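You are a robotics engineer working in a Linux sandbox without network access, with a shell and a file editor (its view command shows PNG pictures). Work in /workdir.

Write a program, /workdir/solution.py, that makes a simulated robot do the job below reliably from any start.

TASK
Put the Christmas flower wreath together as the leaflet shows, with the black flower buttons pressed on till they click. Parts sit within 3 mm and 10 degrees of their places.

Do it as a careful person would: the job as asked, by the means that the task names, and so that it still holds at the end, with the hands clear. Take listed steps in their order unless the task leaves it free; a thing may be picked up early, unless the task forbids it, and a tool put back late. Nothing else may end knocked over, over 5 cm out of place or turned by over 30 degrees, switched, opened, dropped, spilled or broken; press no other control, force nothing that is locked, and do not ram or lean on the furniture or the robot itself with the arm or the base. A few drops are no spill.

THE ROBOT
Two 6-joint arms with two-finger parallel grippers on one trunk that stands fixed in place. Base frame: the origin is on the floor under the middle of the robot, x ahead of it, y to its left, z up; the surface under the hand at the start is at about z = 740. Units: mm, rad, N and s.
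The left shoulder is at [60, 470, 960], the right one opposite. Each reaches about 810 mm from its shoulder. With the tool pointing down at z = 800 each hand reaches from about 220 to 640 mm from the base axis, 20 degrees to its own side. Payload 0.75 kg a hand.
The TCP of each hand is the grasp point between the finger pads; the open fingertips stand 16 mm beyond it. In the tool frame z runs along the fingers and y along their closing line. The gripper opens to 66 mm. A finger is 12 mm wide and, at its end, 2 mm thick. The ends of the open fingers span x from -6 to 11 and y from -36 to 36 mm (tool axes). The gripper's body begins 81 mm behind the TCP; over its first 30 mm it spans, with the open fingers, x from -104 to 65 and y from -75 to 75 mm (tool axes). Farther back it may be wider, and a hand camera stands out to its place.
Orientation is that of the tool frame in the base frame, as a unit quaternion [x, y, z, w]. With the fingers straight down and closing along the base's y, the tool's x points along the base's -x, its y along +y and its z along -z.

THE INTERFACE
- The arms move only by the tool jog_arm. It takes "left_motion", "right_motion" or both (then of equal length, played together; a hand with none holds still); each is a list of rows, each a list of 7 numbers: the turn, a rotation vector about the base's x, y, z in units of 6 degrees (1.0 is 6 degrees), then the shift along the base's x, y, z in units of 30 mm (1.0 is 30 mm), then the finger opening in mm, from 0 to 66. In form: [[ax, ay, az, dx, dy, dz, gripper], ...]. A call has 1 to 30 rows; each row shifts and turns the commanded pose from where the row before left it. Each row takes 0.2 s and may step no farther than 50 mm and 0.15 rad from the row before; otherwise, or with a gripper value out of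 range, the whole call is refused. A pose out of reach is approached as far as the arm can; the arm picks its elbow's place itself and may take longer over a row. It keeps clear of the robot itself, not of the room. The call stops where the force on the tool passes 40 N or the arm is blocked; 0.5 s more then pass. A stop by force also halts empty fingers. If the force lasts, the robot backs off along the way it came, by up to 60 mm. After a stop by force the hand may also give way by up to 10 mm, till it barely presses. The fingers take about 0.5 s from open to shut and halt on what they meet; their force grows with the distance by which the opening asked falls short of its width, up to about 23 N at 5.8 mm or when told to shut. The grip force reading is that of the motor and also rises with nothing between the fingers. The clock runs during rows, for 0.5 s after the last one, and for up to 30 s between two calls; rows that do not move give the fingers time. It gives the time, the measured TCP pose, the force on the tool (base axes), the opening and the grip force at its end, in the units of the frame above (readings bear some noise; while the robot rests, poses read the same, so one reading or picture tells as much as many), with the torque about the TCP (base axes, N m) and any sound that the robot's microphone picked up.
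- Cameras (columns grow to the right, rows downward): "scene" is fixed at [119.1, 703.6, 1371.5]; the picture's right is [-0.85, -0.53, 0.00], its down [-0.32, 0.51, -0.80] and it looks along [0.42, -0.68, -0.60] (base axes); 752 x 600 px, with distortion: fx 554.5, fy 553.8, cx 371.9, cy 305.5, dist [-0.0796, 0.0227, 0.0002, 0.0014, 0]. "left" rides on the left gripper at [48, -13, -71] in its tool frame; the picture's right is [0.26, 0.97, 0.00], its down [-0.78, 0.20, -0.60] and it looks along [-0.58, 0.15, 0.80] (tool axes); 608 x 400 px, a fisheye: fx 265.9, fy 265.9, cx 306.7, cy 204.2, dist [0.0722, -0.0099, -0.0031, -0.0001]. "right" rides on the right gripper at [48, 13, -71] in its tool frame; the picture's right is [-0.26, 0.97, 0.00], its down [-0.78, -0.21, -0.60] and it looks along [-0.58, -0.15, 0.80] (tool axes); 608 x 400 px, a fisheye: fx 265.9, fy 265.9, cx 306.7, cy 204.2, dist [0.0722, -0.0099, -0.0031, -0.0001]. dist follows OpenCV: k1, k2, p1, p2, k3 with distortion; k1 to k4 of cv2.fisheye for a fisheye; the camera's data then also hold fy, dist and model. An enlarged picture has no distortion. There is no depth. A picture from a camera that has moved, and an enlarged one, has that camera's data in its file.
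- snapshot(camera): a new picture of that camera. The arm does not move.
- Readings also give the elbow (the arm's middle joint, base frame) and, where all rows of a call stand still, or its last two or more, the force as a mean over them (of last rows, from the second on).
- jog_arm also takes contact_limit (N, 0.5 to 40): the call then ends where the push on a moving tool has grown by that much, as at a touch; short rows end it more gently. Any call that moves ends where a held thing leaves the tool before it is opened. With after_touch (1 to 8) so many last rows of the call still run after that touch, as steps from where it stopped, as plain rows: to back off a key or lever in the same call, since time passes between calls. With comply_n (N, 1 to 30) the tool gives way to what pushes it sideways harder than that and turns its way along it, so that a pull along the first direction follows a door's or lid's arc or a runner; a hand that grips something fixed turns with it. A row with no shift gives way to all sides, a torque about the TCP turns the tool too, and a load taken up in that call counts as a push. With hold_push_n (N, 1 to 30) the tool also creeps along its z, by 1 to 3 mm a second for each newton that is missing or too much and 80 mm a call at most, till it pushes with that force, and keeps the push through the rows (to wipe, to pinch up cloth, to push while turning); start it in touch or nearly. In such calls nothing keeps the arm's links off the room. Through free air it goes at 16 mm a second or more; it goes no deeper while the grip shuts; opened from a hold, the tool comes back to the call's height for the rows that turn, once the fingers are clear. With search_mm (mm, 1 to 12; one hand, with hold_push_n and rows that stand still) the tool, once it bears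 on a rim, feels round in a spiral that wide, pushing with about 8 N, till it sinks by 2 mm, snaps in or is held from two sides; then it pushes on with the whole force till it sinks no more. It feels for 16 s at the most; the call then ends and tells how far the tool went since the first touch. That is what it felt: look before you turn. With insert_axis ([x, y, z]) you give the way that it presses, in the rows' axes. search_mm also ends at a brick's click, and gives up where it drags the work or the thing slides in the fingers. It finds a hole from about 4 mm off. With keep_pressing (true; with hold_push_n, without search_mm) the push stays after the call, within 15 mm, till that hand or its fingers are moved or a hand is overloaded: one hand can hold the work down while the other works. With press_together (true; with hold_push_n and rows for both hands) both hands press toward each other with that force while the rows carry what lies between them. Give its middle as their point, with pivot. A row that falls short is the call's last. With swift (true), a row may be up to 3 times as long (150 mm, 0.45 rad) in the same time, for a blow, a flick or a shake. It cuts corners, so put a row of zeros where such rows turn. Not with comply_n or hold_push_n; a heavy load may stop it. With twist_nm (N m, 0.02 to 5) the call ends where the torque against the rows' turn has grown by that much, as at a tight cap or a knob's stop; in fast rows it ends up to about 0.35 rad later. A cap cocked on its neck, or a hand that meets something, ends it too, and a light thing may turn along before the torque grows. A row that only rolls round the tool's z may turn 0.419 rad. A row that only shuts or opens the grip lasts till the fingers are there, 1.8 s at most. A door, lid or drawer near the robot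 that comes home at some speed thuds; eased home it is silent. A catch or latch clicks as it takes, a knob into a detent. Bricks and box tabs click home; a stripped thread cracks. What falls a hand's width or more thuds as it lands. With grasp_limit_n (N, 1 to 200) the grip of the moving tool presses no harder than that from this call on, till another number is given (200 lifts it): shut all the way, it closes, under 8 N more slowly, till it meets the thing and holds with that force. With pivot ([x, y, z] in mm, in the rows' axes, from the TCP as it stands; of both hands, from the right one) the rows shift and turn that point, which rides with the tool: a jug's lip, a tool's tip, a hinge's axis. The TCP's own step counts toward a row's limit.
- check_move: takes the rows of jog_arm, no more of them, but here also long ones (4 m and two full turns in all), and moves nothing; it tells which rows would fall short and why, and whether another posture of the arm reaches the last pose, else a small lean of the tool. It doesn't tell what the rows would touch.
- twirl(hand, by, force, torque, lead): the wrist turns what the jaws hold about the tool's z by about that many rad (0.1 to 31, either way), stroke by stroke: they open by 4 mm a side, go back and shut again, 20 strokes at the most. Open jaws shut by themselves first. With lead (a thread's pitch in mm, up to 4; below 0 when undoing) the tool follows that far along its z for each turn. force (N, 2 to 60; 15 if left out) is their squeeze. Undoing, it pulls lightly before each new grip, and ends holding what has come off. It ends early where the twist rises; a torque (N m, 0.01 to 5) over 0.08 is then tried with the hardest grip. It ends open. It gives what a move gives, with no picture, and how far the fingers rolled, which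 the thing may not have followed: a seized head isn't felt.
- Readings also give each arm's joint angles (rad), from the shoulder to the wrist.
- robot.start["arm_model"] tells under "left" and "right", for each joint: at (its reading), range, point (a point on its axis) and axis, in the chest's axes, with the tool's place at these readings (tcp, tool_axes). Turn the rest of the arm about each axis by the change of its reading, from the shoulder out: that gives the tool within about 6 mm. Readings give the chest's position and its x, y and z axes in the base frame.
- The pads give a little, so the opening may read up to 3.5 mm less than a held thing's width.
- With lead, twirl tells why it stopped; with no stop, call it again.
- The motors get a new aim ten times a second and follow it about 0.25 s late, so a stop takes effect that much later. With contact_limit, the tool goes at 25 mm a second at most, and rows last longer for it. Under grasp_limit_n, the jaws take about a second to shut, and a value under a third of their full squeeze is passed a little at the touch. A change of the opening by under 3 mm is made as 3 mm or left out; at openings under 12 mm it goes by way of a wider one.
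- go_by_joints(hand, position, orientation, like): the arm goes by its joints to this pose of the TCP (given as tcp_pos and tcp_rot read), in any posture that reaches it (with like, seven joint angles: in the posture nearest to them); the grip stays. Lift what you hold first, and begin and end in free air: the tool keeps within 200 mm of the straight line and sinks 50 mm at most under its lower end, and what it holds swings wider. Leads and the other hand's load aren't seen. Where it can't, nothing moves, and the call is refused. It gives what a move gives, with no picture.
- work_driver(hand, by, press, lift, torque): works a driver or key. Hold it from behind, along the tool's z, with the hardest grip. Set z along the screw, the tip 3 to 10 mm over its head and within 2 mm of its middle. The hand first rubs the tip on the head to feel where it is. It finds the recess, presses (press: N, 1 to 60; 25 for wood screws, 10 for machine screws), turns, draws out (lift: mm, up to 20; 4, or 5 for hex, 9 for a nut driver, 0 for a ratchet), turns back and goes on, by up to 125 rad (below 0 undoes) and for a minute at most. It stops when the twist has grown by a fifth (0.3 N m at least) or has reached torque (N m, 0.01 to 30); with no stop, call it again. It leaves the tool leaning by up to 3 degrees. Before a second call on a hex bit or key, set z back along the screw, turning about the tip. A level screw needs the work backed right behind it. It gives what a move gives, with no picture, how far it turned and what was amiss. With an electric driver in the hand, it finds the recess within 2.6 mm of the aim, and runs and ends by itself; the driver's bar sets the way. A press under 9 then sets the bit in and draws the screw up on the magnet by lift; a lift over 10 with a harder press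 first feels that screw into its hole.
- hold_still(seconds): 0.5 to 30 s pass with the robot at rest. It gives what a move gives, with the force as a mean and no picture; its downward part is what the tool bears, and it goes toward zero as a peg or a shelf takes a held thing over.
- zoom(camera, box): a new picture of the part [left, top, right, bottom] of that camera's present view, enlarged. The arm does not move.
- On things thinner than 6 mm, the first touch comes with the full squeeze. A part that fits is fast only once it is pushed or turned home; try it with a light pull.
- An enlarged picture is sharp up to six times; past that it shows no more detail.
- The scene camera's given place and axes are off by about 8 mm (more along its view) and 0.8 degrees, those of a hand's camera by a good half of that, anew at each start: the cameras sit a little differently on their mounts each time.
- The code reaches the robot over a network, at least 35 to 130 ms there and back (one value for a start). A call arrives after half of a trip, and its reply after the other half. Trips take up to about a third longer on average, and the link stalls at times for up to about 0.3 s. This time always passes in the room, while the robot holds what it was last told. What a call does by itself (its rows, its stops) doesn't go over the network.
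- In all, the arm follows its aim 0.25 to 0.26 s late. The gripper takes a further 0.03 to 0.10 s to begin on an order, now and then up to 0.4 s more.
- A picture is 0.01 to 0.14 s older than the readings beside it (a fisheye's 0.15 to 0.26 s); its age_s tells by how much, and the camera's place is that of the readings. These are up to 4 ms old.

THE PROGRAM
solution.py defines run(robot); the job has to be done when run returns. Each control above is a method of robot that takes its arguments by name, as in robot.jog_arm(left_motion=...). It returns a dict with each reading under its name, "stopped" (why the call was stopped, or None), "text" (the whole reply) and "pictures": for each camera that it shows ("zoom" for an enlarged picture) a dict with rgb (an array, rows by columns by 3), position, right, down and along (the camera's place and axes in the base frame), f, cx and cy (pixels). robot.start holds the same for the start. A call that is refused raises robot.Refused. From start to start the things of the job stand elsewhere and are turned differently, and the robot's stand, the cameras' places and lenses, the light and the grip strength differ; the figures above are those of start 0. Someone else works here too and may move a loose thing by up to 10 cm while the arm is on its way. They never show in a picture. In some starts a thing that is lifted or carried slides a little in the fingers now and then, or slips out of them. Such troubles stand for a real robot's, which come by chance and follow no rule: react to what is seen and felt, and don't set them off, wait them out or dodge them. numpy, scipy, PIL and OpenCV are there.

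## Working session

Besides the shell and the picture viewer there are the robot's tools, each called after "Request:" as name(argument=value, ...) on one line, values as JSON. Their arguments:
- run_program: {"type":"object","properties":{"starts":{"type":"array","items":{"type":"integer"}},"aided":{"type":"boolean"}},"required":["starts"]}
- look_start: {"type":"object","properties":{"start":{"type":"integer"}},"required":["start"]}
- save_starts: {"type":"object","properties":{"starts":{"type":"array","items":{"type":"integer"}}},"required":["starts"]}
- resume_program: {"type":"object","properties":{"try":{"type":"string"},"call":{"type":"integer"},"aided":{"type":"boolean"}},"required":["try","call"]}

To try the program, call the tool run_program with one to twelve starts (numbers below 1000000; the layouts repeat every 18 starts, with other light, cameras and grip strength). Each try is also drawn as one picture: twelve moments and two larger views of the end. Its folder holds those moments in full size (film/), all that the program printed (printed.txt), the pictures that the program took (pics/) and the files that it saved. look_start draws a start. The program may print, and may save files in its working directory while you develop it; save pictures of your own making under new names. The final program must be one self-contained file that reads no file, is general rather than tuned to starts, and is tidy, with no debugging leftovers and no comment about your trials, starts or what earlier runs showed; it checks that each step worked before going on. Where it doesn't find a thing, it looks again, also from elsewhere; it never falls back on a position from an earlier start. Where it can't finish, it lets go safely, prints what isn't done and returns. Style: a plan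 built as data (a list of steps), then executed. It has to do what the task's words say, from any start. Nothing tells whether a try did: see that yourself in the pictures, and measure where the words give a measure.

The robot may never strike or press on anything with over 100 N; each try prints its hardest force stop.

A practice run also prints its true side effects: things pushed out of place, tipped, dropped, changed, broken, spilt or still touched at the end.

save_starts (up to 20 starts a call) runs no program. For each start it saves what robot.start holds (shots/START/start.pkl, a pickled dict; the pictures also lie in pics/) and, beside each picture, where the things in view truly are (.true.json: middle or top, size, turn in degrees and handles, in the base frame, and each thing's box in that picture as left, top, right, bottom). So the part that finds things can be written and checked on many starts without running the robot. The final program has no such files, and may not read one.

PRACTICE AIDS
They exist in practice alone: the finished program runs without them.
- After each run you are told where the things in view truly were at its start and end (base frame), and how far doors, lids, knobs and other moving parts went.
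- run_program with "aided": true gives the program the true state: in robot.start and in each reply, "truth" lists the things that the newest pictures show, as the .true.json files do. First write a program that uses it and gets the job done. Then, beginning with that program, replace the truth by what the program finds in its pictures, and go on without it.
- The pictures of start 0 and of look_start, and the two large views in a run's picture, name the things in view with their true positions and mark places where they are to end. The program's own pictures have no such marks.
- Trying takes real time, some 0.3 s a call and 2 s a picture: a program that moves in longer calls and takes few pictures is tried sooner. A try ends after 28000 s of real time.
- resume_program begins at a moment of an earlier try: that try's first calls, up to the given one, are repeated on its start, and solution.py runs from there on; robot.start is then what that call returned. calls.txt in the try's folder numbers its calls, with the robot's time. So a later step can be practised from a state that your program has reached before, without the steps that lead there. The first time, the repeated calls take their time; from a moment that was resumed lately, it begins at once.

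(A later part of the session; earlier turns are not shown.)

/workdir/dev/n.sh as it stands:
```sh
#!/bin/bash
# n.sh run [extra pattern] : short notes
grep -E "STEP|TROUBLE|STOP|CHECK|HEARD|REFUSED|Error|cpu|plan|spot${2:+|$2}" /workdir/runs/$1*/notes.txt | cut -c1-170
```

View /workdir/pics/a.png

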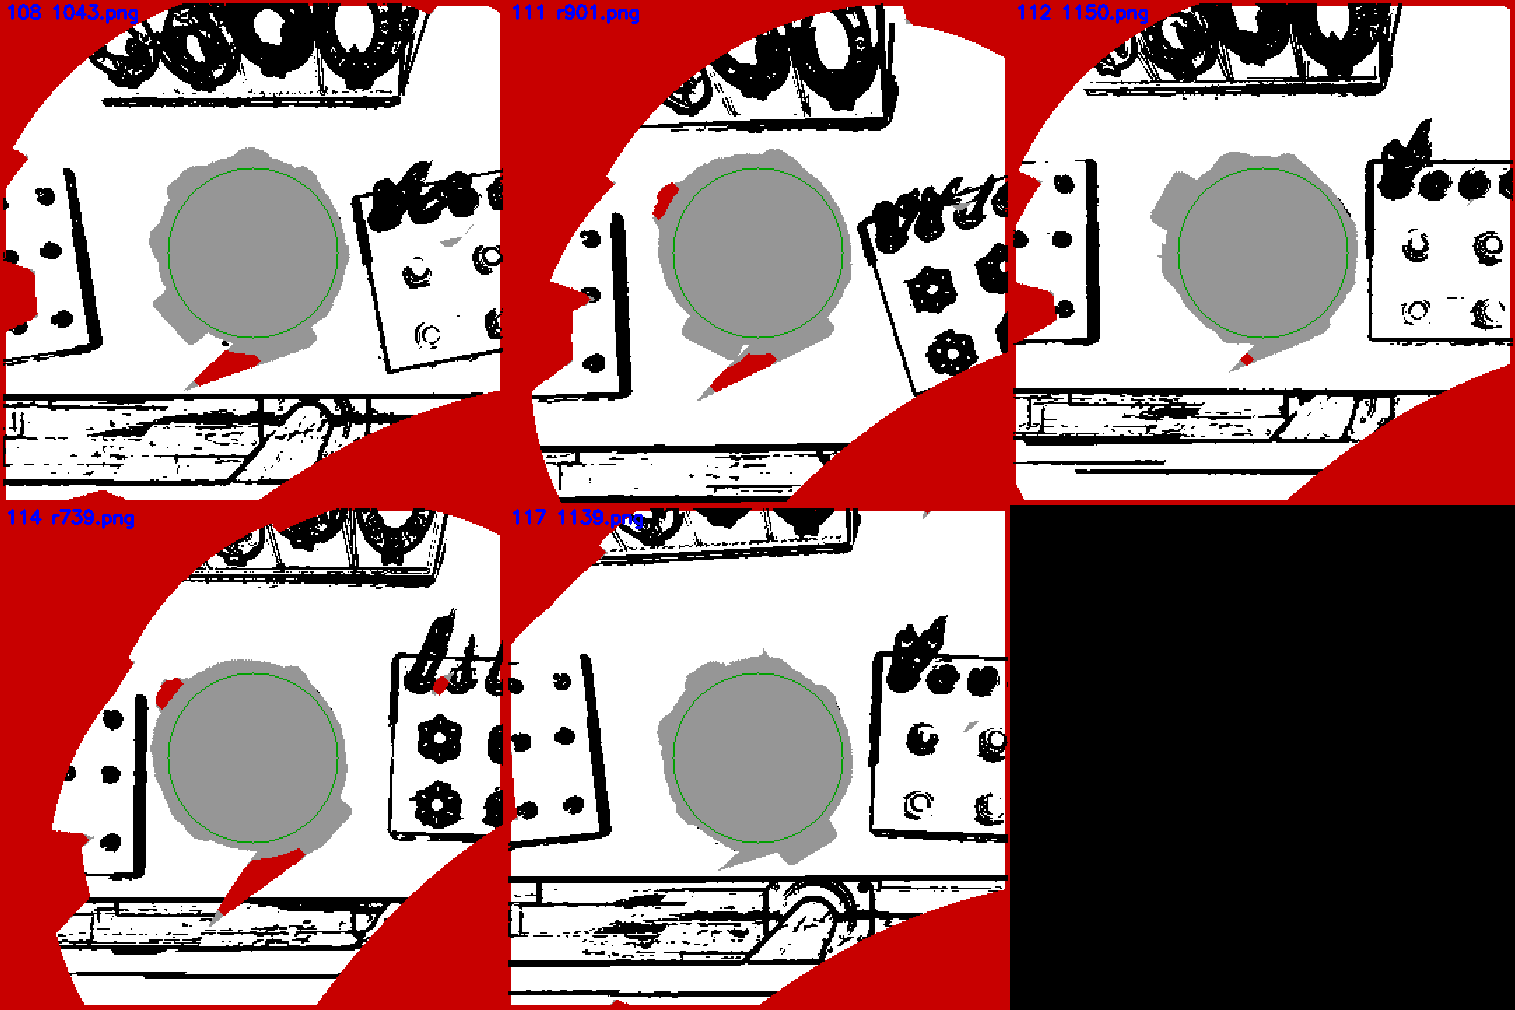

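```bash
cd /workdir && for s in 115 120; do echo == $s; grep -E "STEP button|TROUBLE|STOP|found button|see |spot|CHECK button|ways" runs/030_start$s/notes.txt | awk '/STEP button/{p=1} p' | head -48 | cut -c1-130; done; echo == 118; dev/n.sh 030_start118 'slid\?' | head -40
```

```text
== 115
[348 498] STEP button None [ -0.  -97.5  16.    0.    0.  -90. ]
[351 502] found button None [334.95 334.82 737.52   0.03   0.02  -0.  ] 0.98
[352 502] ways [0.84 0.51 0.24 0.18 0.24 0.17 0.11 0.19 0.19 0.16 0.25 0.18 0.19 0.24]
[352 502] see [334.5  335.21 740.02   0.12  -0.87  -0.  ] 0.84 [0.1  0.06 0.3  0.01 0.01 0.  ]
[380 538] CHECK button [-0.31 -0.25  0.44  0.13  0.5  -0.  ] 0.76
[380 538] STEP button None [-97.5   0.   16.    0.    0.  180. ]
[383 544] found button None [503.81 413.34 751.02  -0.03   0.09  -0.  ] 0.97
[384 544] ways [0.92 0.55 0.26 0.19 0.2  0.23 0.14 0.2  0.15 0.18 0.18 0.18 0.22 0.23]
[384 544] see [502.5  413.51 755.96   0.22  -0.71   0.  ] 0.92 [0.07 0.05 0.25 0.   0.   0.  ]
[411 576] CHECK button [ 0.22 -0.08  0.59 -0.    0.21 -0.  ] 0.75
[499 686] STEP button None [97.5  0.  16.   0.   0.   0. ]
[502 692] TROUBLE the button is not where it was
[510 706] found button None [657.6  458.26 742.46   0.05  -0.07   0.  ] 1.00
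[513 709] found button None [661.12 461.94 741.84   0.06  -0.08  -0.  ] 1.00
[513 709] STEP button None [97.5  0.  16.   0.   0.   0. ]
[516 714] found button None [662.02 463.73 736.61   0.02  -0.01   0.  ] 0.96
[517 714] ways [0.64 0.29 0.22 0.24 0.19 0.16 0.19 0.17 0.21 0.24 0.25 0.18 0.18 0.2 ]
[517 714] see [661.48 463.88 737.65   0.09  -0.03  -0.  ] 0.64 [0.15 0.12 0.32 0.01 0.01 0.  ]
[520 718] found button None [665.51 459.97 738.24   0.07  -0.06   0.  ] 1.00
[521 718] ways [0.66 0.32 0.25 0.19 0.18 0.16 0.27 0.32 0.26 0.22 0.16 0.19 0.35 0.36]
[521 718] see [665.15 460.74 739.79  -0.03  -0.17   0.  ] 0.66 [0.16 0.14 0.29 0.01 0.01 0.  ]
[532 735] spot (370+590j) 75.71
[544 756] STEP button None [97.5  0.  16.   0.   0.   0. ]
[547 759] found button None [369.7  592.97 738.19   0.03  -0.02   0.  ] 0.96
[548 759] ways [0.81 0.49 0.27 0.22 0.24 0.18 0.19 0.17 0.18 0.18 0.23 0.17 0.2  0.23]
[548 759] see [369.47 593.57 740.85  -0.02  -0.76   0.  ] 0.81 [0.08 0.06 0.29 0.01 0.01 0.  ]
[574 788] CHECK button [ 0.36 -0.09  0.87 -0.24  0.1  -0.  ] 0.78
[580 796] found button None [453.21 104.58 753.92   0.08  -0.03   0.  ] 1.00
[583 800] found button None [448.82 -91.69 751.09   0.01   0.03  -0.  ] 1.00
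[583 800] found button None [454.62 116.69 752.75   0.14   0.1   -0.  ] 1.00
[586 803] found button None [461.4  115.81 749.69   0.04   0.04   0.  ] 1.00
[601 828] found button None [ 225.36 -220.55  745.94   -0.02   -0.04   -0.  ] 0.63
[601 828] found button None [488.78 227.34 738.94   0.07  -0.08  -0.  ] 1.00
[601 828] found button None [456.64 -83.38 751.43   0.02   0.01   0.  ] 1.00
[601 828] found button None [461.95 123.9  752.19  -0.02   0.09   0.  ] 1.00
[601 828] STEP button None [ 0.  97.5 16.   0.   0.  90. ]
[604 832] found button None [487.25 224.69 741.57   0.02   0.01  -0.  ] 0.97
[605 832] ways [0.58 0.85 0.25 0.15 0.22 0.19 0.18 0.2  0.17 0.19 0.19 0.16 0.17 0.25]
[605 832] see [486.66 225.23 754.43  37.52 175.82 -24.09] 0.85 [0.09 0.04 0.25 0.01 0.01 0.  ]
[608 837] found button None [493.15 216.02 741.69  -0.04  -0.05   0.  ] 0.99
[608 837] found button None [492.88 216.88 737.64   0.04   0.07  -0.  ] 0.75
[609 837] ways [0.28 0.59 0.25 0.26 0.29 0.32 0.28 0.09 0.34 0.32 0.19 0.2  0.2  0.16]
[609 837] see [492.9  219.98 756.44  80.19 160.61 -53.06] 0.59 [0.07 0.4  0.29 0.01 0.01 0.  ]
[612 840] found button None [490.86 215.97 742.23  -0.04  -0.05   0.  ] 0.99
[613 840] ways [0.3  0.59 0.23 0.18 0.29 0.28 0.22 0.23 0.23 0.16 0.21 0.17 0.15 0.22]
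[613 840] see [491.62 219.2  756.48  75.04 163.06 -49.43] 0.59 [0.06 0.39 0.29 0.01 0.01 0.  ]
[625 859] spot (370+590j) 76.42
[634 873] STEP button None [ 0.  97.5 16.   0.   0.  90. ]
== 120
[505 694] STEP button None [97.5  0.  16.   0.   0.   0. ]
[508 698] found button None [340.33 333.18 738.04  -0.01   0.03  -0.  ] 0.97
[509 698] ways [0.83 0.49 0.24 0.18 0.22 0.17 0.19 0.22 0.18 0.16 0.2  0.21 0.19 0.25]
[509 698] see [339.86 333.5  740.51  -0.39  -0.56  -0.  ] 0.83 [0.1  0.06 0.28 0.01 0.01 0.  ]
[535 730] CHECK button [ 0.16 -0.24  0.67 -0.43  0.1   0.  ] 0.80
[586 792] STEP button None [ 0.  97.5 16.   0.   0.  90. ]
[589 798] found button None [520.78 300.5  751.36   0.01   0.12   0.  ] 0.98
[590 798] ways [0.86 0.48 0.22 0.24 0.22 0.26 0.17 0.18 0.18 0.16 0.16 0.18 0.22 0.2 ]
[590 798] see [519.2  300.67 756.48   0.04  -0.53  -0.  ] 0.86 [0.1  0.05 0.26 0.01 0.01 0.  ]
[614 826] CHECK button [-0.12 -0.2   0.19 -0.32  0.39 -0.  ] 0.77
[626 840] TROUBLE the ring cannot be brought within reach
[634 851] found button None [621.77 411.42 739.65   0.02  -0.13  -0.  ] 0.99
[634 851] found button None [558.9  439.07 739.08   0.09  -0.2   -0.  ] 1.00
[637 854] found button None [621.5  413.81 739.09   0.1   -0.14  -0.  ] 1.00
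[637 854] found button None [558.91 441.18 738.35   0.21  -0.12  -0.  ] 1.00
[649 871] TROUBLE the ring cannot be brought within reach
[657 882] found button None [621.8  411.83 739.41   0.03  -0.14   0.  ] 1.00
[657 882] found button None [558.78 439.3  739.4    0.09  -0.2   -0.  ] 1.00
[660 884] found button None [621.35 413.64 738.99   0.11  -0.14  -0.  ] 0.99
[660 884] found button None [558.58 440.64 738.43   0.19  -0.13  -0.  ] 1.00
[688 919] STEP button None [-97.5   0.   16.    0.    0.  180. ]
[692 928] found button None [558.12 439.25 737.9   -0.01   0.02  -0.  ] 0.98
[693 928] ways [0.85 0.52 0.24 0.24 0.2  0.24 0.17 0.17 0.19 0.22 0.18 0.15 0.22 0.2 ]
[693 928] see [557.58 439.37 740.67   0.16  -0.65  -0.  ] 0.85 [0.09 0.05 0.29 0.01 0.01 0.  ]
[724 968] CHECK button [ 0.32 -0.37 -0.19 -0.03  0.23 -0.  ] 0.75
[752 1004] STEP button None [ -0.  -97.5  16.    0.    0.  -90. ]
[756 1012] found button None [618.69 411.74 741.77  -0.01  -0.03  -0.  ] 0.99
[757 1012] ways [0.56 0.89 0.28 0.27 0.17 0.18 0.12 0.17 0.26 0.24 0.17 0.14 0.21 0.19]
[757 1012] see [617.74 411.66 754.8  -47.38 173.4   30.57] 0.89 [0.09 0.03 0.24 0.01 0.01 0.  ]
[760 1016] found button None [617.48 404.62 737.03  -0.01   0.     0.  ] 0.72
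[761 1016] ways [0.3  0.68 0.16 0.29 0.19 0.25 0.32 0.27 0.13 0.31 0.22 0.22 0.17 0.19]
[761 1016] see [615.5  408.02 751.67 -14.13 179.12   9.02] 0.68 [0.2  0.29 0.27 0.   0.01 0.  ]
[772 1033] spot (410+520j) 82.10
[785 1054] STEP button None [ -0.  -97.5  16.    0.    0.  -90. ]
[788 1056] found button None [420.24 520.02 739.42   0.07   0.02  -0.  ] 0.96
[789 1056] ways [0.26 0.21 0.31 0.26 0.16 0.33 0.27 0.12 0.52 0.45 0.12 0.27 0.26 0.13]
[789 1056] see [ 425.28  521.69  746.76   25.67  -86.2  -163.41] 0.52 [0.23 0.14 0.52 0.01 0.01 0.01]
[792 1062] TROUBLE the button is not between the fingers
[800 1077] found button None [419.03 520.82 743.48   0.09  -0.03  -0.  ] 0.84
[806 1084] found button None [417.02 520.18 745.23   0.06  -0.04   0.  ] 0.92
[806 1084] STEP button None [ -0.  -97.5  16.    0.    0.  -90. ]
[809 1087] found button None [419.81 519.74 741.68  -0.08  -0.09  -0.  ] 0.97
[810 1087] ways [0.27 0.21 0.26 0.27 0.08 0.26 0.25 0.16 0.51 0.52 0.19 0.33 0.34 0.14]
[810 1087] see [ 425.63  521.83  747.29   25.68  -86.2  -163.41] 0.52 [0.17 0.07 0.45 0.01 0.01 0.01]
[813 1091] found button None [419.36 519.8  739.11   0.08  -0.01  -0.  ] 0.97
[814 1091] ways [0.25 0.21 0.29 0.18 0.16 0.28 0.25 0.1  0.45 0.46 0.11 0.29 0.24 0.1 ]
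[814 1091] see [ 424.65  521.39  746.72   24.28  -86.64 -164.37] 0.46 [0.15 0.12 0.49 0.01 0.01 0.01]
[814 1091] TROUBLE what looked like a button is none
== 118
[44 60] STEP leaf pair None [ -0.  -97.5   0.    0.    0.  -40. ]
[75 109] CHECK leaf pair [-0.22 -0.21  0.78 -0.51 -0.34  0.25] 0.68
[75 109] STEP leaf pair None [ -97.5    0.     0.     0.     0.  -130. ]
[101 148] CHECK leaf pair [ 0.35  0.15  0.72 -0.38 -0.25  0.59] 0.73
[113 163] plan -33.60 0 7 687 -27.10 left [-19.03  12.24  -1.57]
[129 183] plan -37.46 1 7 333 -32.55 left [15.61  3.52 -1.31]
[145 202] plan -40.75 2 7 0 inf None 0
[145 202] STEP leaf pair None [  0.   97.5   0.    0.    0.  140. ]
[170 242] CHECK leaf pair [-0.17  0.46 -0.03  0.49  0.28  0.77] 0.70
[170 242] STEP leaf pair None [97.5  0.   0.   0.   0.  50. ]
[197 285] CHECK leaf pair [ 0.35 -0.26  0.8  -0.33 -0.41  0.9 ] 0.77
[197 285] STEP flower orange [ 0.  97.5  8.   0.   0.  90. ]
[219 318] CHECK flower [-0.21  0.42  0.32 -0.07  0.47  0.28] 0.93
[219 318] STEP flower pink [97.5  0.   8.   0.   0.   0. ]
[239 345] CHECK flower [ 0.24  0.17  0.79 -0.04 -0.38  0.32] 0.93
[251 359] plan -30.53 0 7 228 -24.03 left [ 7.96 -0.79  1.31]
[268 382] plan -34.05 1 7 170 -24.88 left [ 13.91 -29.91   0.26]
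[278 395] plan -32.74 1 7 278 -25.88 left [-15.97   0.94   0.  ]
[288 407] plan -33.92 1 7 209 -25.95 left [ 2.17 31.93 -0.26]
[300 419] plan -31.40 1 7 235 -24.61 left [  3.8 -23.7   0. ]
[310 431] plan -33.27 1 7 179 -27.14 left [-6.63 -9.16  1.57]
[326 450] STEP flower yellow [ -0.  -97.5   8.    0.    0.  -90. ]
[431 590] TROUBLE the flower does not go on
[438 600] spot (520+690j) 62.77
[461 637] STEP flower yellow [ -0.  -97.5   8.    0.    0.  -90. ]
[555 754] TROUBLE the flower does not go on
[562 764] spot (520+690j) 57.31
[586 803] STEP flower yellow [ -0.  -97.5   8.    0.    0.  -90. ]
[693 950] TROUBLE the flower does not go on
[700 960] spot (520+690j) 56.36
[725 1001] STEP flower yellow [ -0.  -97.5   8.    0.    0.  -90. ]
[829 1144] TROUBLE the flower does not go on
[836 1154] spot (520+690j) 59.93
[860 1192] STEP flower yellow [ -0.  -97.5   8.    0.    0.  -90. ]
[962 1328] TROUBLE the flower does not go on
[969 1338] spot (520+690j) 58.14
[993 1377] STEP flower yellow [ -0.  -97.5   8.    0.    0.  -90. ]
[1098 1523] TROUBLE the flower does not go on
[1105 1534] spot (520+690j) 58.14
[1129 1572] STEP flower yellow [ -0.  -97.5   8.    0.    0.  -90. ]
```

```bash
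cd /workdir && wc -l src/* && cat src/10_head* src/20_shapes* src/30_vision*
```

```text
   95 src/10_head.py
  254 src/20_shapes.py
  140 src/30_vision.py
  288 src/40_find.py
  305 src/50_arm.py
   94 src/60_slide.py
  648 src/70_job.py
 1824 total
"""Puts the Christmas flower wreath together.

Everything is measured with the hand cameras, by fitting edge models of the ring and the parts.
The ring is slid and turned on the table so that each peg or cup comes within reach of the arm
that has its part. Units are mm and rad. A hand's frame lies between its fingertips, with z up
along the fingers, y along their closing line and x away from the camera.
"""
import copy
import re
from dataclasses import dataclass
from typing import Callable

import cv2
import numpy as np
from numpy import pi, radians
from numpy.linalg import norm
from scipy import ndimage
from scipy.spatial.transform import Rotation

TABLE, BOARD = 740.0, 748.0
UP = np.array([0.0, 0.0, 1.0])


class Trouble(Exception):
    """A step did not go as meant."""


# ---------------------------------------------------------------- poses

def rot(vector):
    return cv2.Rodrigues(np.array(vector, float))[0]


def rotvec(matrix):
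    return Rotation.from_matrix(matrix).as_rotvec()


def frame(axes, origin):
    T = np.eye(4)
    T[:3, :3], T[:3, 3] = axes, origin
    return T


def pose(x=0.0, y=0.0, z=0.0, yaw=0.0, pitch=0.0):
    return frame(rot(UP * yaw) @ rot([0, pitch, 0]), (x, y, z))


def inv(T):
    return frame(T[:3, :3].T, -T[:3, :3].T @ T[:3, 3])


def apply(T, points):
    return np.asarray(points) @ T[:3, :3].T + T[:3, 3]


def raised(T, height):
    return pose(z=height) @ T


def offset(T, origin):
    """Shift and turn, in base axes, that lead from the pose origin to T."""
    return np.r_[T[:3, 3] - origin[:3, 3], rotvec(T[:3, :3] @ origin[:3, :3].T)]


def moved(T, step):
    return frame(rot(step[3:]) @ T[:3, :3], T[:3, 3] + step[:3])


def lean(T):
    """The level rotation vector that takes the vertical to the z axis of T."""
    axis = np.cross(UP, T[:3, 2])
    return axis * np.arctan2(norm(axis), T[2, 2]) / (norm(axis) + 1e-12)


def heading(T):
    axes = rot(-lean(T)) @ T[:3, :3]
    return np.arctan2(axes[1, 0], axes[0, 0])


def upright(T):
    return pose(*T[:3, 3], heading(T))


def wrap(angle, period=2 * pi):
    return (angle + period / 2) % period - period / 2


def unit(angle):
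    return np.stack([np.cos(angle), np.sin(angle)], -1)


def apart(A, B):
    """Distance of two poses, seen from above."""
    return norm(A[:2, 3] - B[:2, 3])


# ---------------------------------------------------------------- edge models
# A model maps the camera's place, in the thing's frame, to rows of visible edge points:
# point, tangent, outward normal, colour step from outside to inside (zero: any), weight.

ANY = np.zeros(3)
BRIGHT = np.ones(3) / 3 ** 0.5
GREEN = np.array([-1, 1, 0]) / 2 ** 0.5
RED = -GREEN
WAX = np.array([0.45, -0.89, 0])


def edges(points, tangent, normal, shade, weight=1.0):
    columns = [np.broadcast_to(c, (len(points), 3)) for c in (points, tangent, normal, shade)]
    return np.column_stack(columns + [np.broadcast_to(weight, len(points))])


def line(a, b, normal, shade, count, weight=1.0):
    along = np.subtract(b, a)
    points = a + (np.arange(count)[:, None] + 0.5) / count * along
    return edges(points, along / norm(along), normal, shade, weight)


def circle(radius, count, centre=(0, 0)):
    """A flat curve, as rows of x, y and normal; a negative radius makes a hole."""
    u = unit((np.arange(count) + 0.5) * 2 * pi / count)
    return np.c_[centre + abs(radius) * u, np.sign(radius) * u]


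def polyline(corners, count):
    corners = np.array(corners, float)
    steps = np.diff(corners, axis=0)
    length = np.r_[0, np.cumsum(norm(steps, axis=1))]
    s = (np.arange(count) + 0.5) * length[-1] / count
    t = steps[np.searchsorted(length, s) - 1]
    return np.c_[np.interp(s, length, corners[:, 0]), np.interp(s, length, corners[:, 1]),
                 t[:, ::-1] * [1, -1] / norm(t, axis=1)[:, None]]


def stroke(a, b, width, count):
    middle = polyline([a, b], count)
    return np.vstack([np.c_[middle[:, :2] + s * middle[:, 2:] * width / 2, s * middle[:, 2:]]
                      for s in (1, -1)])


def repeated(times, *curves, mirror=True):
    c = np.vstack(curves)
    if mirror:
        c = np.r_[c, c * [1, -1, 1, -1]]
    turns = [rot(UP * 2 * pi * i / times)[:2, :2].T for i in range(times)]
    return np.vstack([np.c_[c[:, :2] @ R, c[:, 2:] @ R] for R in turns])


def rim(curve, z, shade, weight=1.0):
    zero = np.zeros(len(curve))
    return edges(np.c_[curve[:, :2], zero + z], np.c_[-curve[:, 3], curve[:, 2], zero],
                 np.c_[curve[:, 2:], zero], shade, weight)


def facing(curve, eye):
    """Cosine between the wall under a curve and the line of sight."""
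    to_eye = eye[:2] - curve[:, :2]
    return (to_eye * curve[:, 2:]).sum(1) / np.sqrt((to_eye ** 2).sum(1) + eye[2] ** 2)


def plate(curve, bottom, top, eye, shade=BRIGHT):
    f = facing(curve, eye)
    return np.r_[rim(curve, top, np.where(f[:, None] > 0.05, shade, ANY),
                     np.where(abs(f - 0.03) < 0.06, 0.3, 1.0)),
                 rim(curve, bottom, ANY, (f > 0.2) * 0.3)]


def flanks(centre, radius, bottom, top, eye, shade, count, weight=1.0):
    """The two outlines of an upright cylinder."""
    to_eye = eye[:2] - centre
    half = np.arccos(min(radius / (norm(to_eye) + 1e-9), 1))
    weight *= norm(to_eye) > radius + 0.12 * eye[2]
    return np.vstack([line(np.r_[centre + radius * u, bottom], np.r_[centre + radius * u, top],
                           np.r_[u, 0], shade, count, weight)
                      for u in unit(np.arctan2(to_eye[1], to_eye[0]) + np.array([half, -half]))])


def behind(rows, eye, posts):
    """The rows that the upright cylinders (x, y, radius, top) do not hide."""
    posts = np.reshape(posts, (-1, 4))
    ray = ((eye[:2] - rows[:, :2]) @ (1, 1j))[:, None]
    start = (rows[:, :2] @ (1, 1j))[:, None] - posts[:, :2] @ (1, 1j)
    end = (posts[:, 3] - rows[:, 2:3]) / (eye[2] - rows[:, 2:3])
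    t = np.clip(-(start * ray.conj()).real / (abs(ray) ** 2 + 1e-9), 0, np.maximum(end, 0))
    return rows[((end < 1e-3) | (abs(start + t * ray) > posts[:, 2])).all(1)]


def lathe(profile):
    u = unit(np.arange(48) * pi / 24)
    return np.vstack([np.c_[r * u, np.full(48, z)] for r, z in profile])


def silhouette(body, eye, shade, count):
    """The outline of a convex body, given as points."""
    middle = body.mean(0)
    ahead = (middle - eye) / norm(middle - eye)
    right = np.cross(ahead, [0.6, 0.8, 0])
    rays = body - eye
    uv = rays @ np.c_[right, np.cross(ahead, right)] / (rays @ ahead)[:, None]
    hull = cv2.convexHull(np.float32(uv * 1e3), returnPoints=False).ravel()
    hull = np.r_[hull, hull[0]]
    length = np.r_[0, np.cumsum(norm(np.diff(uv[hull], axis=0), axis=1))]
    s = (np.arange(count) + 0.5) * length[-1] / count
    points = np.stack([np.interp(s, length, c) for c in body[hull].T], 1)
    tangent = np.diff(body[hull], axis=0)[np.searchsorted(length, s) - 1]
    normal = np.cross(tangent, points - eye)
    normal *= (np.sign((normal * (points - middle)).sum(1)) / norm(normal, axis=1))[:, None]
    return edges(points, tangent / norm(tangent, axis=1)[:, None], normal, shade)


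LEAF_OUTLINE = repeated(2, polyline(
    [(38.5, 0), (37.4, 2.44), (35, 5.15), (31.2, 8.37), (27.1, 10.76), (23, 12.39), (18.4, 13),
     (14.7, 12.66), (10.5, 11.23), (8, 9.6)], 24))
LEAF_VEINS = np.r_[
    repeated(2, *[stroke((x + 1.5, 1.6), (x + 6, 6.5), 0.55, 3) for x in (12, 18, 24)]),
    repeated(2, stroke((13, 0), (35, 0), 0.85, 10), mirror=False)]
LEAF_SLOT = repeated(2, polyline([(0, 3.38), (6.4, 3.38)], 5), polyline([(6.95, 2.9), (6.95, 0)], 3))

PETAL = np.linspace(0, 1.52, 20)
FLOWER_OUTLINE = repeated(5, polyline((14.6, 0) + unit(PETAL) * (10.4, 9.5), 11))
FLOWER_STROKES = np.r_[
    repeated(5, stroke(9.3 * unit(radians(16)), 15.5 * unit(radians(16)), 1.36, 3)),
    repeated(5, stroke((9.3, 0), (19, 0), 1.36, 5), [(8.3, 0, -1, 0), (19.8, 0, 1, 0)], mirror=False)]

BERRY = 20.62 * unit(pi / 6)
COLLAR_OUTLINE = repeated(
    6, polyline([(29.5, 0), (28.7, 1.82), (26.3, 3.44), (24.3, 6.81)], 7),
    polyline([(24.1, 6.81), (21.9, 5.4)], 2),
    polyline(BERRY + 3.87 * unit(radians(np.linspace(-40, 30, 6))), 3))
COLLAR_BERRIES = repeated(6, circle(3.21, 14, BERRY), mirror=False)
COLLAR_VEINS = repeated(6, stroke((19, 0), (28, 0), 0.7, 5), mirror=False)

BUTTON_PROFILE = np.array([(3.2, 1.3), (4.5, 0), (8, 0), (8, 9.6), (7.2, 12.2), (4.1, 14.2), (0.3, 14.7)])
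BUTTON_BODY = lathe(BUTTON_PROFILE)
CANDLE_RADIUS, CANDLE_TOP = 10.4, 70.5
CANDLE_PROFILE = np.array([(CANDLE_RADIUS, 0), (CANDLE_RADIUS, CANDLE_TOP), (8.2, 72.3), (2, 72.3)])
FLAME_BODY = lathe([(2, 73), (4.05, 78.2), (3.15, 85.3), (0.55, 92.9)])


def leaf_edges(eye):
    blade = np.r_[plate(LEAF_OUTLINE, 0, 4.5, eye), rim(LEAF_VEINS, 4.5, BRIGHT, 0.6)]
    return np.r_[behind(blade, eye, [(0, 0, 11, 8)]), rim(LEAF_SLOT, 8, BRIGHT),
                 rim(circle(10.5, 40), 8, ANY, 0.5)]


def flower_edges(eye):
    return np.r_[plate(FLOWER_OUTLINE, 3.5, 8, eye), rim(FLOWER_STROKES, 8, BRIGHT, 0.7),
                 rim(circle(-4.15, 20), 8, ANY)]


def collar_edges(eye):
    holly = np.r_[plate(COLLAR_OUTLINE, 2, 6.5, eye, GREEN), rim(COLLAR_BERRIES, 6.5, RED),
                  rim(COLLAR_VEINS, 6.5, BRIGHT, 0.7)]
    hub = np.r_[circle(17.3, 48), circle(-14.8, 48)]
    return np.r_[behind(holly, eye, [(0, 0, 17.8, 10)]),
                 rim(hub, 10, BRIGHT, (facing(hub, eye) > 0.08) * 0.5)]


def creases(profile, eye):
    """The circles at the corners of a turned body's profile, but for the last, where they show."""
    rows, before = [], False
    for (r, z), (dr, dz) in zip(profile, np.diff(profile, axis=0)):
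        curve = circle(r, 32)
        sight = eye - np.c_[curve[:, :2], np.full(len(curve), z)]
        after = (dz * (sight[:, :2] * curve[:, 2:]).sum(1) - dr * sight[:, 2]) > 0.1 * np.hypot(dr, dz) * norm(eye)
        rows.append(rim(curve, z, ANY, after | before))
        before = after
    return np.vstack(rows)


def button_outline(eye):
    return silhouette(BUTTON_BODY, eye, -BRIGHT, 60)


def button_edges(eye):
    return np.r_[button_outline(eye), creases(BUTTON_PROFILE[:6], eye)]


def whole_candle_edges(eye, shade=ANY):
    flame = silhouette(FLAME_BODY, eye, ANY, 30)
    return np.r_[flanks(np.zeros(2), CANDLE_RADIUS, 1, CANDLE_TOP - 2, eye, shade, 36), flame[flame[:, 2] > 75],
                 behind(creases(CANDLE_PROFILE, eye), eye, [(0, 0, 4.8, 88)])]


def candle_edges(eye):
    """A candle with its foot hidden in a holder or a cup."""
    rows = whole_candle_edges(eye, WAX)
    return rows[rows[:, 2] > 20]


RING_TOP, RING_OUTER, RING_INNER, RING_MIDDLE = TABLE + 14, 122.4, 72.3, 97.5
PEGS = RING_MIDDLE * unit(radians([0, 90, 180, 270]))
CUPS = RING_MIDDLE * unit(radians([45, 135, 225, 315]))
PEG_HEIGHT, CUP_HEIGHT = 24.4, 16.0


def band_edges(eye):
    curve = np.r_[circle(RING_OUTER, 240), circle(-RING_INNER, 150)]
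    f = facing(curve, eye)
    return np.r_[rim(curve, 0, np.where(f[:, None] > 0, GREEN, -BRIGHT), abs(f - 0.04) > 0.06),
                 rim(curve, TABLE - RING_TOP, -BRIGHT, (f > 0.1) * 0.3)]


def cup_edges(eye):
    rows = []
    for cup in CUPS:
        wall, bore = circle(13.3, 40, cup), circle(-11, 32, cup)
        rows += [rim(wall, CUP_HEIGHT, np.where(facing(wall, eye)[:, None] > -0.6, BRIGHT, ANY)),
                 rim(bore, CUP_HEIGHT - 1, BRIGHT, (facing(bore, eye) > -0.5) * 0.5)]
    return np.vstack(rows)


def peg_edges(peg, eye):
    tip = circle(2.95, 12, peg)
    return np.r_[flanks(peg, 2.95, 9, PEG_HEIGHT - 4, eye, RED, 6),
                 rim(tip, PEG_HEIGHT - 2, BRIGHT, facing(tip, eye) > -0.45)]


def finger_point(gap, side, far, outer, height):
    """A point on one of the four long edges of a finger."""
    x = 4.9 + 0.375 * height if far else -4.9 - 0.185 * height
    y = gap / 2 + (1.9 + 0.45 * height if outer else 0.103 * height - 0.17)
    return np.array([x, side * y, height])


def finger_edges(gap, eye):
    rows = []
    for side in (1, -1):
        def at(far, outer, height):
            return finger_point(gap, side, far, outer, height)
        inside_seen = float(gap / 2 - side * eye[1] > 4)
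        rows += [line(at(0, 1, 1), at(0, 1, 22), (-1, side, -0.5), -BRIGHT, 20),
                 line(at(1, 0, 1), at(1, 0, 55), (1, 0, 0), -BRIGHT, 30, inside_seen),
                 line(at(0, 0, 0) + (1, 0, 0), at(1, 0, 0) - (1, 0, 0), -UP, -BRIGHT, 12, inside_seen),
                 line(at(0, 0, 0), at(0, 1, 0), -UP, -BRIGHT, 2, 0.5)]
    return np.vstack(rows)


def finger_bodies(gap):
    """Convex pieces of the fingers, as points: the wedge, its knuckle and its base."""
    bodies = []
    for side in (1, -1):
        bodies.append([finger_point(gap, side, far, outer, h)
                       for far in (0, 1) for outer in (0, 1) for h in np.linspace(0, 70, 15)])
        across = side * (gap / 2 + np.linspace(6.9, 27, 4))
        bodies.append([(x, y, z) for x, z in circle(10.4, 16, (-12.7, 65.4))[:, :2] for y in across])
        bodies.append([(x, y * 1.04, z) for x in (-12.7, 0, 26.6) for y in across for z in (70, 85)])
    return [np.array(body) for body in bodies]


# ---------------------------------------------------------------- pictures and fitting

def sample(image, uv):
    return cv2.remap(image, np.ascontiguousarray(uv, np.float32), None, cv2.INTER_LINEAR,
                     borderMode=cv2.BORDER_REPLICATE)


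class View:
    """A picture with its camera's pose T and a mask of the pixels that show the room."""

    def __init__(self, picture, T):
        self.rgb = np.asarray(picture["rgb"])
        self.f, self.centre = picture["f"], np.array([picture["cx"], picture["cy"]])
        self.fisheye = np.array(picture["dist"]) if picture.get("model") == "fisheye" else None
        self.T = T
        self.mask = np.ones(self.rgb.shape[:2], np.uint8)
        if self.fisheye is not None:
            rows, columns = np.indices(self.mask.shape)
            self.mask[np.hypot(columns - self.centre[0], rows - self.centre[1]) > 300] = 0
        self.slopes = {}

    def project(self, points):
        c = (points - self.T[:3, 3]) @ self.T[:3, :3]
        if self.fisheye is None:
            return self.centre + self.f * c[..., :2] / np.maximum(c[..., 2:], 0.5)
        r = np.hypot(c[..., 0], c[..., 1]) + 1e-9
        angle = np.arctan2(r, c[..., 2])
        bent = angle * np.polyval(np.r_[self.fisheye[::-1], 1], np.minimum(angle, 1.4) ** 2)
        return self.centre + c[..., :2] * (self.f * bent / r)[..., None]

    def shows(self, uv):
        height, width = self.mask.shape
        u, v = np.round(uv[..., 0]).astype(int), np.round(uv[..., 1]).astype(int)
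        inside = (u > 2) & (u < width - 3) & (v > 2) & (v < height - 3)
        return inside & (self.mask[v * inside, u * inside] > 0)

    def without(self, bodies, T):
        """The same view with convex bodies at the pose T masked out."""
        view = copy.copy(self)
        view.mask = self.mask.copy()
        for body in bodies:
            hull = cv2.convexHull(np.int32(self.project(apply(T, body))))
            cv2.fillConvexPoly(view.mask, hull, 0)
            cv2.polylines(view.mask, [hull], True, 0, 7)
        return view

    def gradient(self, blur):
        if blur not in self.slopes:
            image = cv2.GaussianBlur(np.float32(self.rgb), (0, 0), blur)
            self.slopes[blur] = [cv2.Sobel(image, -1, dx, 1 - dx, scale=blur * 0.31) for dx in (1, 0)]
        return self.slopes[blur]

    def from_above(self, points):
        """Colours and visibility of a grid of points."""
        uv = self.project(points)
        return np.float32(sample(self.rgb, uv)), self.shows(uv)

    def colour(self, points):
        colours, seen = self.from_above(points[None])
        return np.median(colours[seen], 0) if seen.sum() > 2 else np.full(3, np.nan)


def grid(centre, half, z, step):
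    ticks = np.arange(-half, half + step / 2, step)
    x, y = np.meshgrid(centre[0] + ticks, centre[1] + ticks)
    return np.dstack([x, y, np.full_like(x, z)])


def match(view, model, T, slack):
    """Seeks each model edge along its normal, about slack mm to either side.

    Gives for each point: where it is, the offset found and its change with the point's place
    (both in units of the slack), the confidence in that edge, and the model's weight.
    """
    rows = model(apply(inv(T), view.T[:3, 3]))
    rows = rows[(rows[:, 12] > 0) & view.shows(view.project(apply(T, rows[:, :3])))]
    if len(rows) < 3:
        return np.zeros((0, 9))
    points, shade = apply(T, rows[:, :3]), rows[:, 9:12]
    uv = view.project(points)
    change = np.stack([(view.project(points + 0.05 * e) - uv) / 0.05 for e in np.eye(3)], 2)
    tangent, outward = (np.einsum("nij,nj->ni", change, rows[:, k:k + 3] @ T[:3, :3].T) for k in (3, 6))
    tangent /= norm(tangent, axis=1)[:, None] + 1e-9
    normal = tangent[:, ::-1] * [1, -1]
    normal *= np.sign((outward * normal).sum(1))[:, None]

    width = max(slack * view.f / np.median(norm(points - view.T[:3, 3], axis=1)), 1.0)
    blur = 0.8 if width < 2.5 and view.f < 500 else 1.5 if width < 8 else 3.0
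    reach = np.ceil(4.4 * width / blur) + 1
    steps = np.arange(-reach, reach + 1) * blur / 2
    probes = uv[:, None] + normal[:, None] * steps[:, None]
    gx, gy = (sample(g, probes) for g in view.gradient(blur))

    def contrast(direction):
        g = gx * direction[:, None, :1] + gy * direction[:, None, 1:]
        return np.where(shade.any(1)[:, None], -(g * shade[:, None]).sum(2), norm(g, axis=2))

    across = contrast(normal)
    strength = np.maximum(across - 1.2 * abs(contrast(tangent)), 0)[:, 1:-1]
    strength *= (across[:, 1:-1] >= across[:, :-2]) & (across[:, 1:-1] > across[:, 2:])
    strength *= view.shows(probes[:, 1:-1])
    best = (strength / (strength + 15) * np.exp(-0.3 * (steps[1:-1] / width) ** 2)).argmax(1)
    each = np.arange(len(rows))
    a, b, c = (across[each, best + k] for k in range(3))
    found = steps[best + 1] + blur / 2 * np.clip((a - c) / 2 / np.minimum(a - 2 * b + c, -1e-6), -0.5, 0.5)
    confidence = strength[each, best] ** 2 / (strength[each, best] ** 2 + 8 ** 2)
    return np.c_[points, found / width, np.einsum("ni,nij->nj", normal, change) / width,
                 confidence, rows[:, 12]]


@dataclass
class Fit:
    T: np.ndarray
    quality: float = 0.0    # share of the visible model edges that were found
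    support: float = 0.0    # their number
    doubt: tuple = (np.inf,) * 6


FINE, SHARP = (1.2, 0.7, 0.4, 0.3, 0.3), (0.2, 0.15, 0.15)      # slacks in mm, round by round


def fit(model, guess, views, slacks, prior):
    """Fits a model's pose; prior holds how far each shift and turn may be off the guess."""
    T, stiffness = guess, np.diag(1 / np.square(prior, dtype=float))
    for slack in slacks:
        m = np.vstack([match(view, model, T, slack) for view in views])
        if not len(m):
            return Fit(T)
        J = np.c_[m[:, 4:7], np.cross(m[:, :3] - T[:3, 3], m[:, 4:7])]
        error, trust = m[:, 3], m[:, 7] * m[:, 8]
        pull, step = stiffness @ offset(T, guess), np.zeros(6)
        for scale in (1.5, 1, 0.7, 0.5, 0.5):
            weight = trust / (1 + ((error - J @ step) / scale) ** 2) ** 2
            information = J.T @ (J * weight[:, None]) + stiffness
            step = np.linalg.solve(information, J.T @ (weight * error) - pull)
        T = moved(T, step)
    support = trust[abs(error - J @ step) < 1].sum()
    return Fit(T, support / m[:, 8].sum(), support, np.sqrt(np.diag(np.linalg.inv(information))))
```

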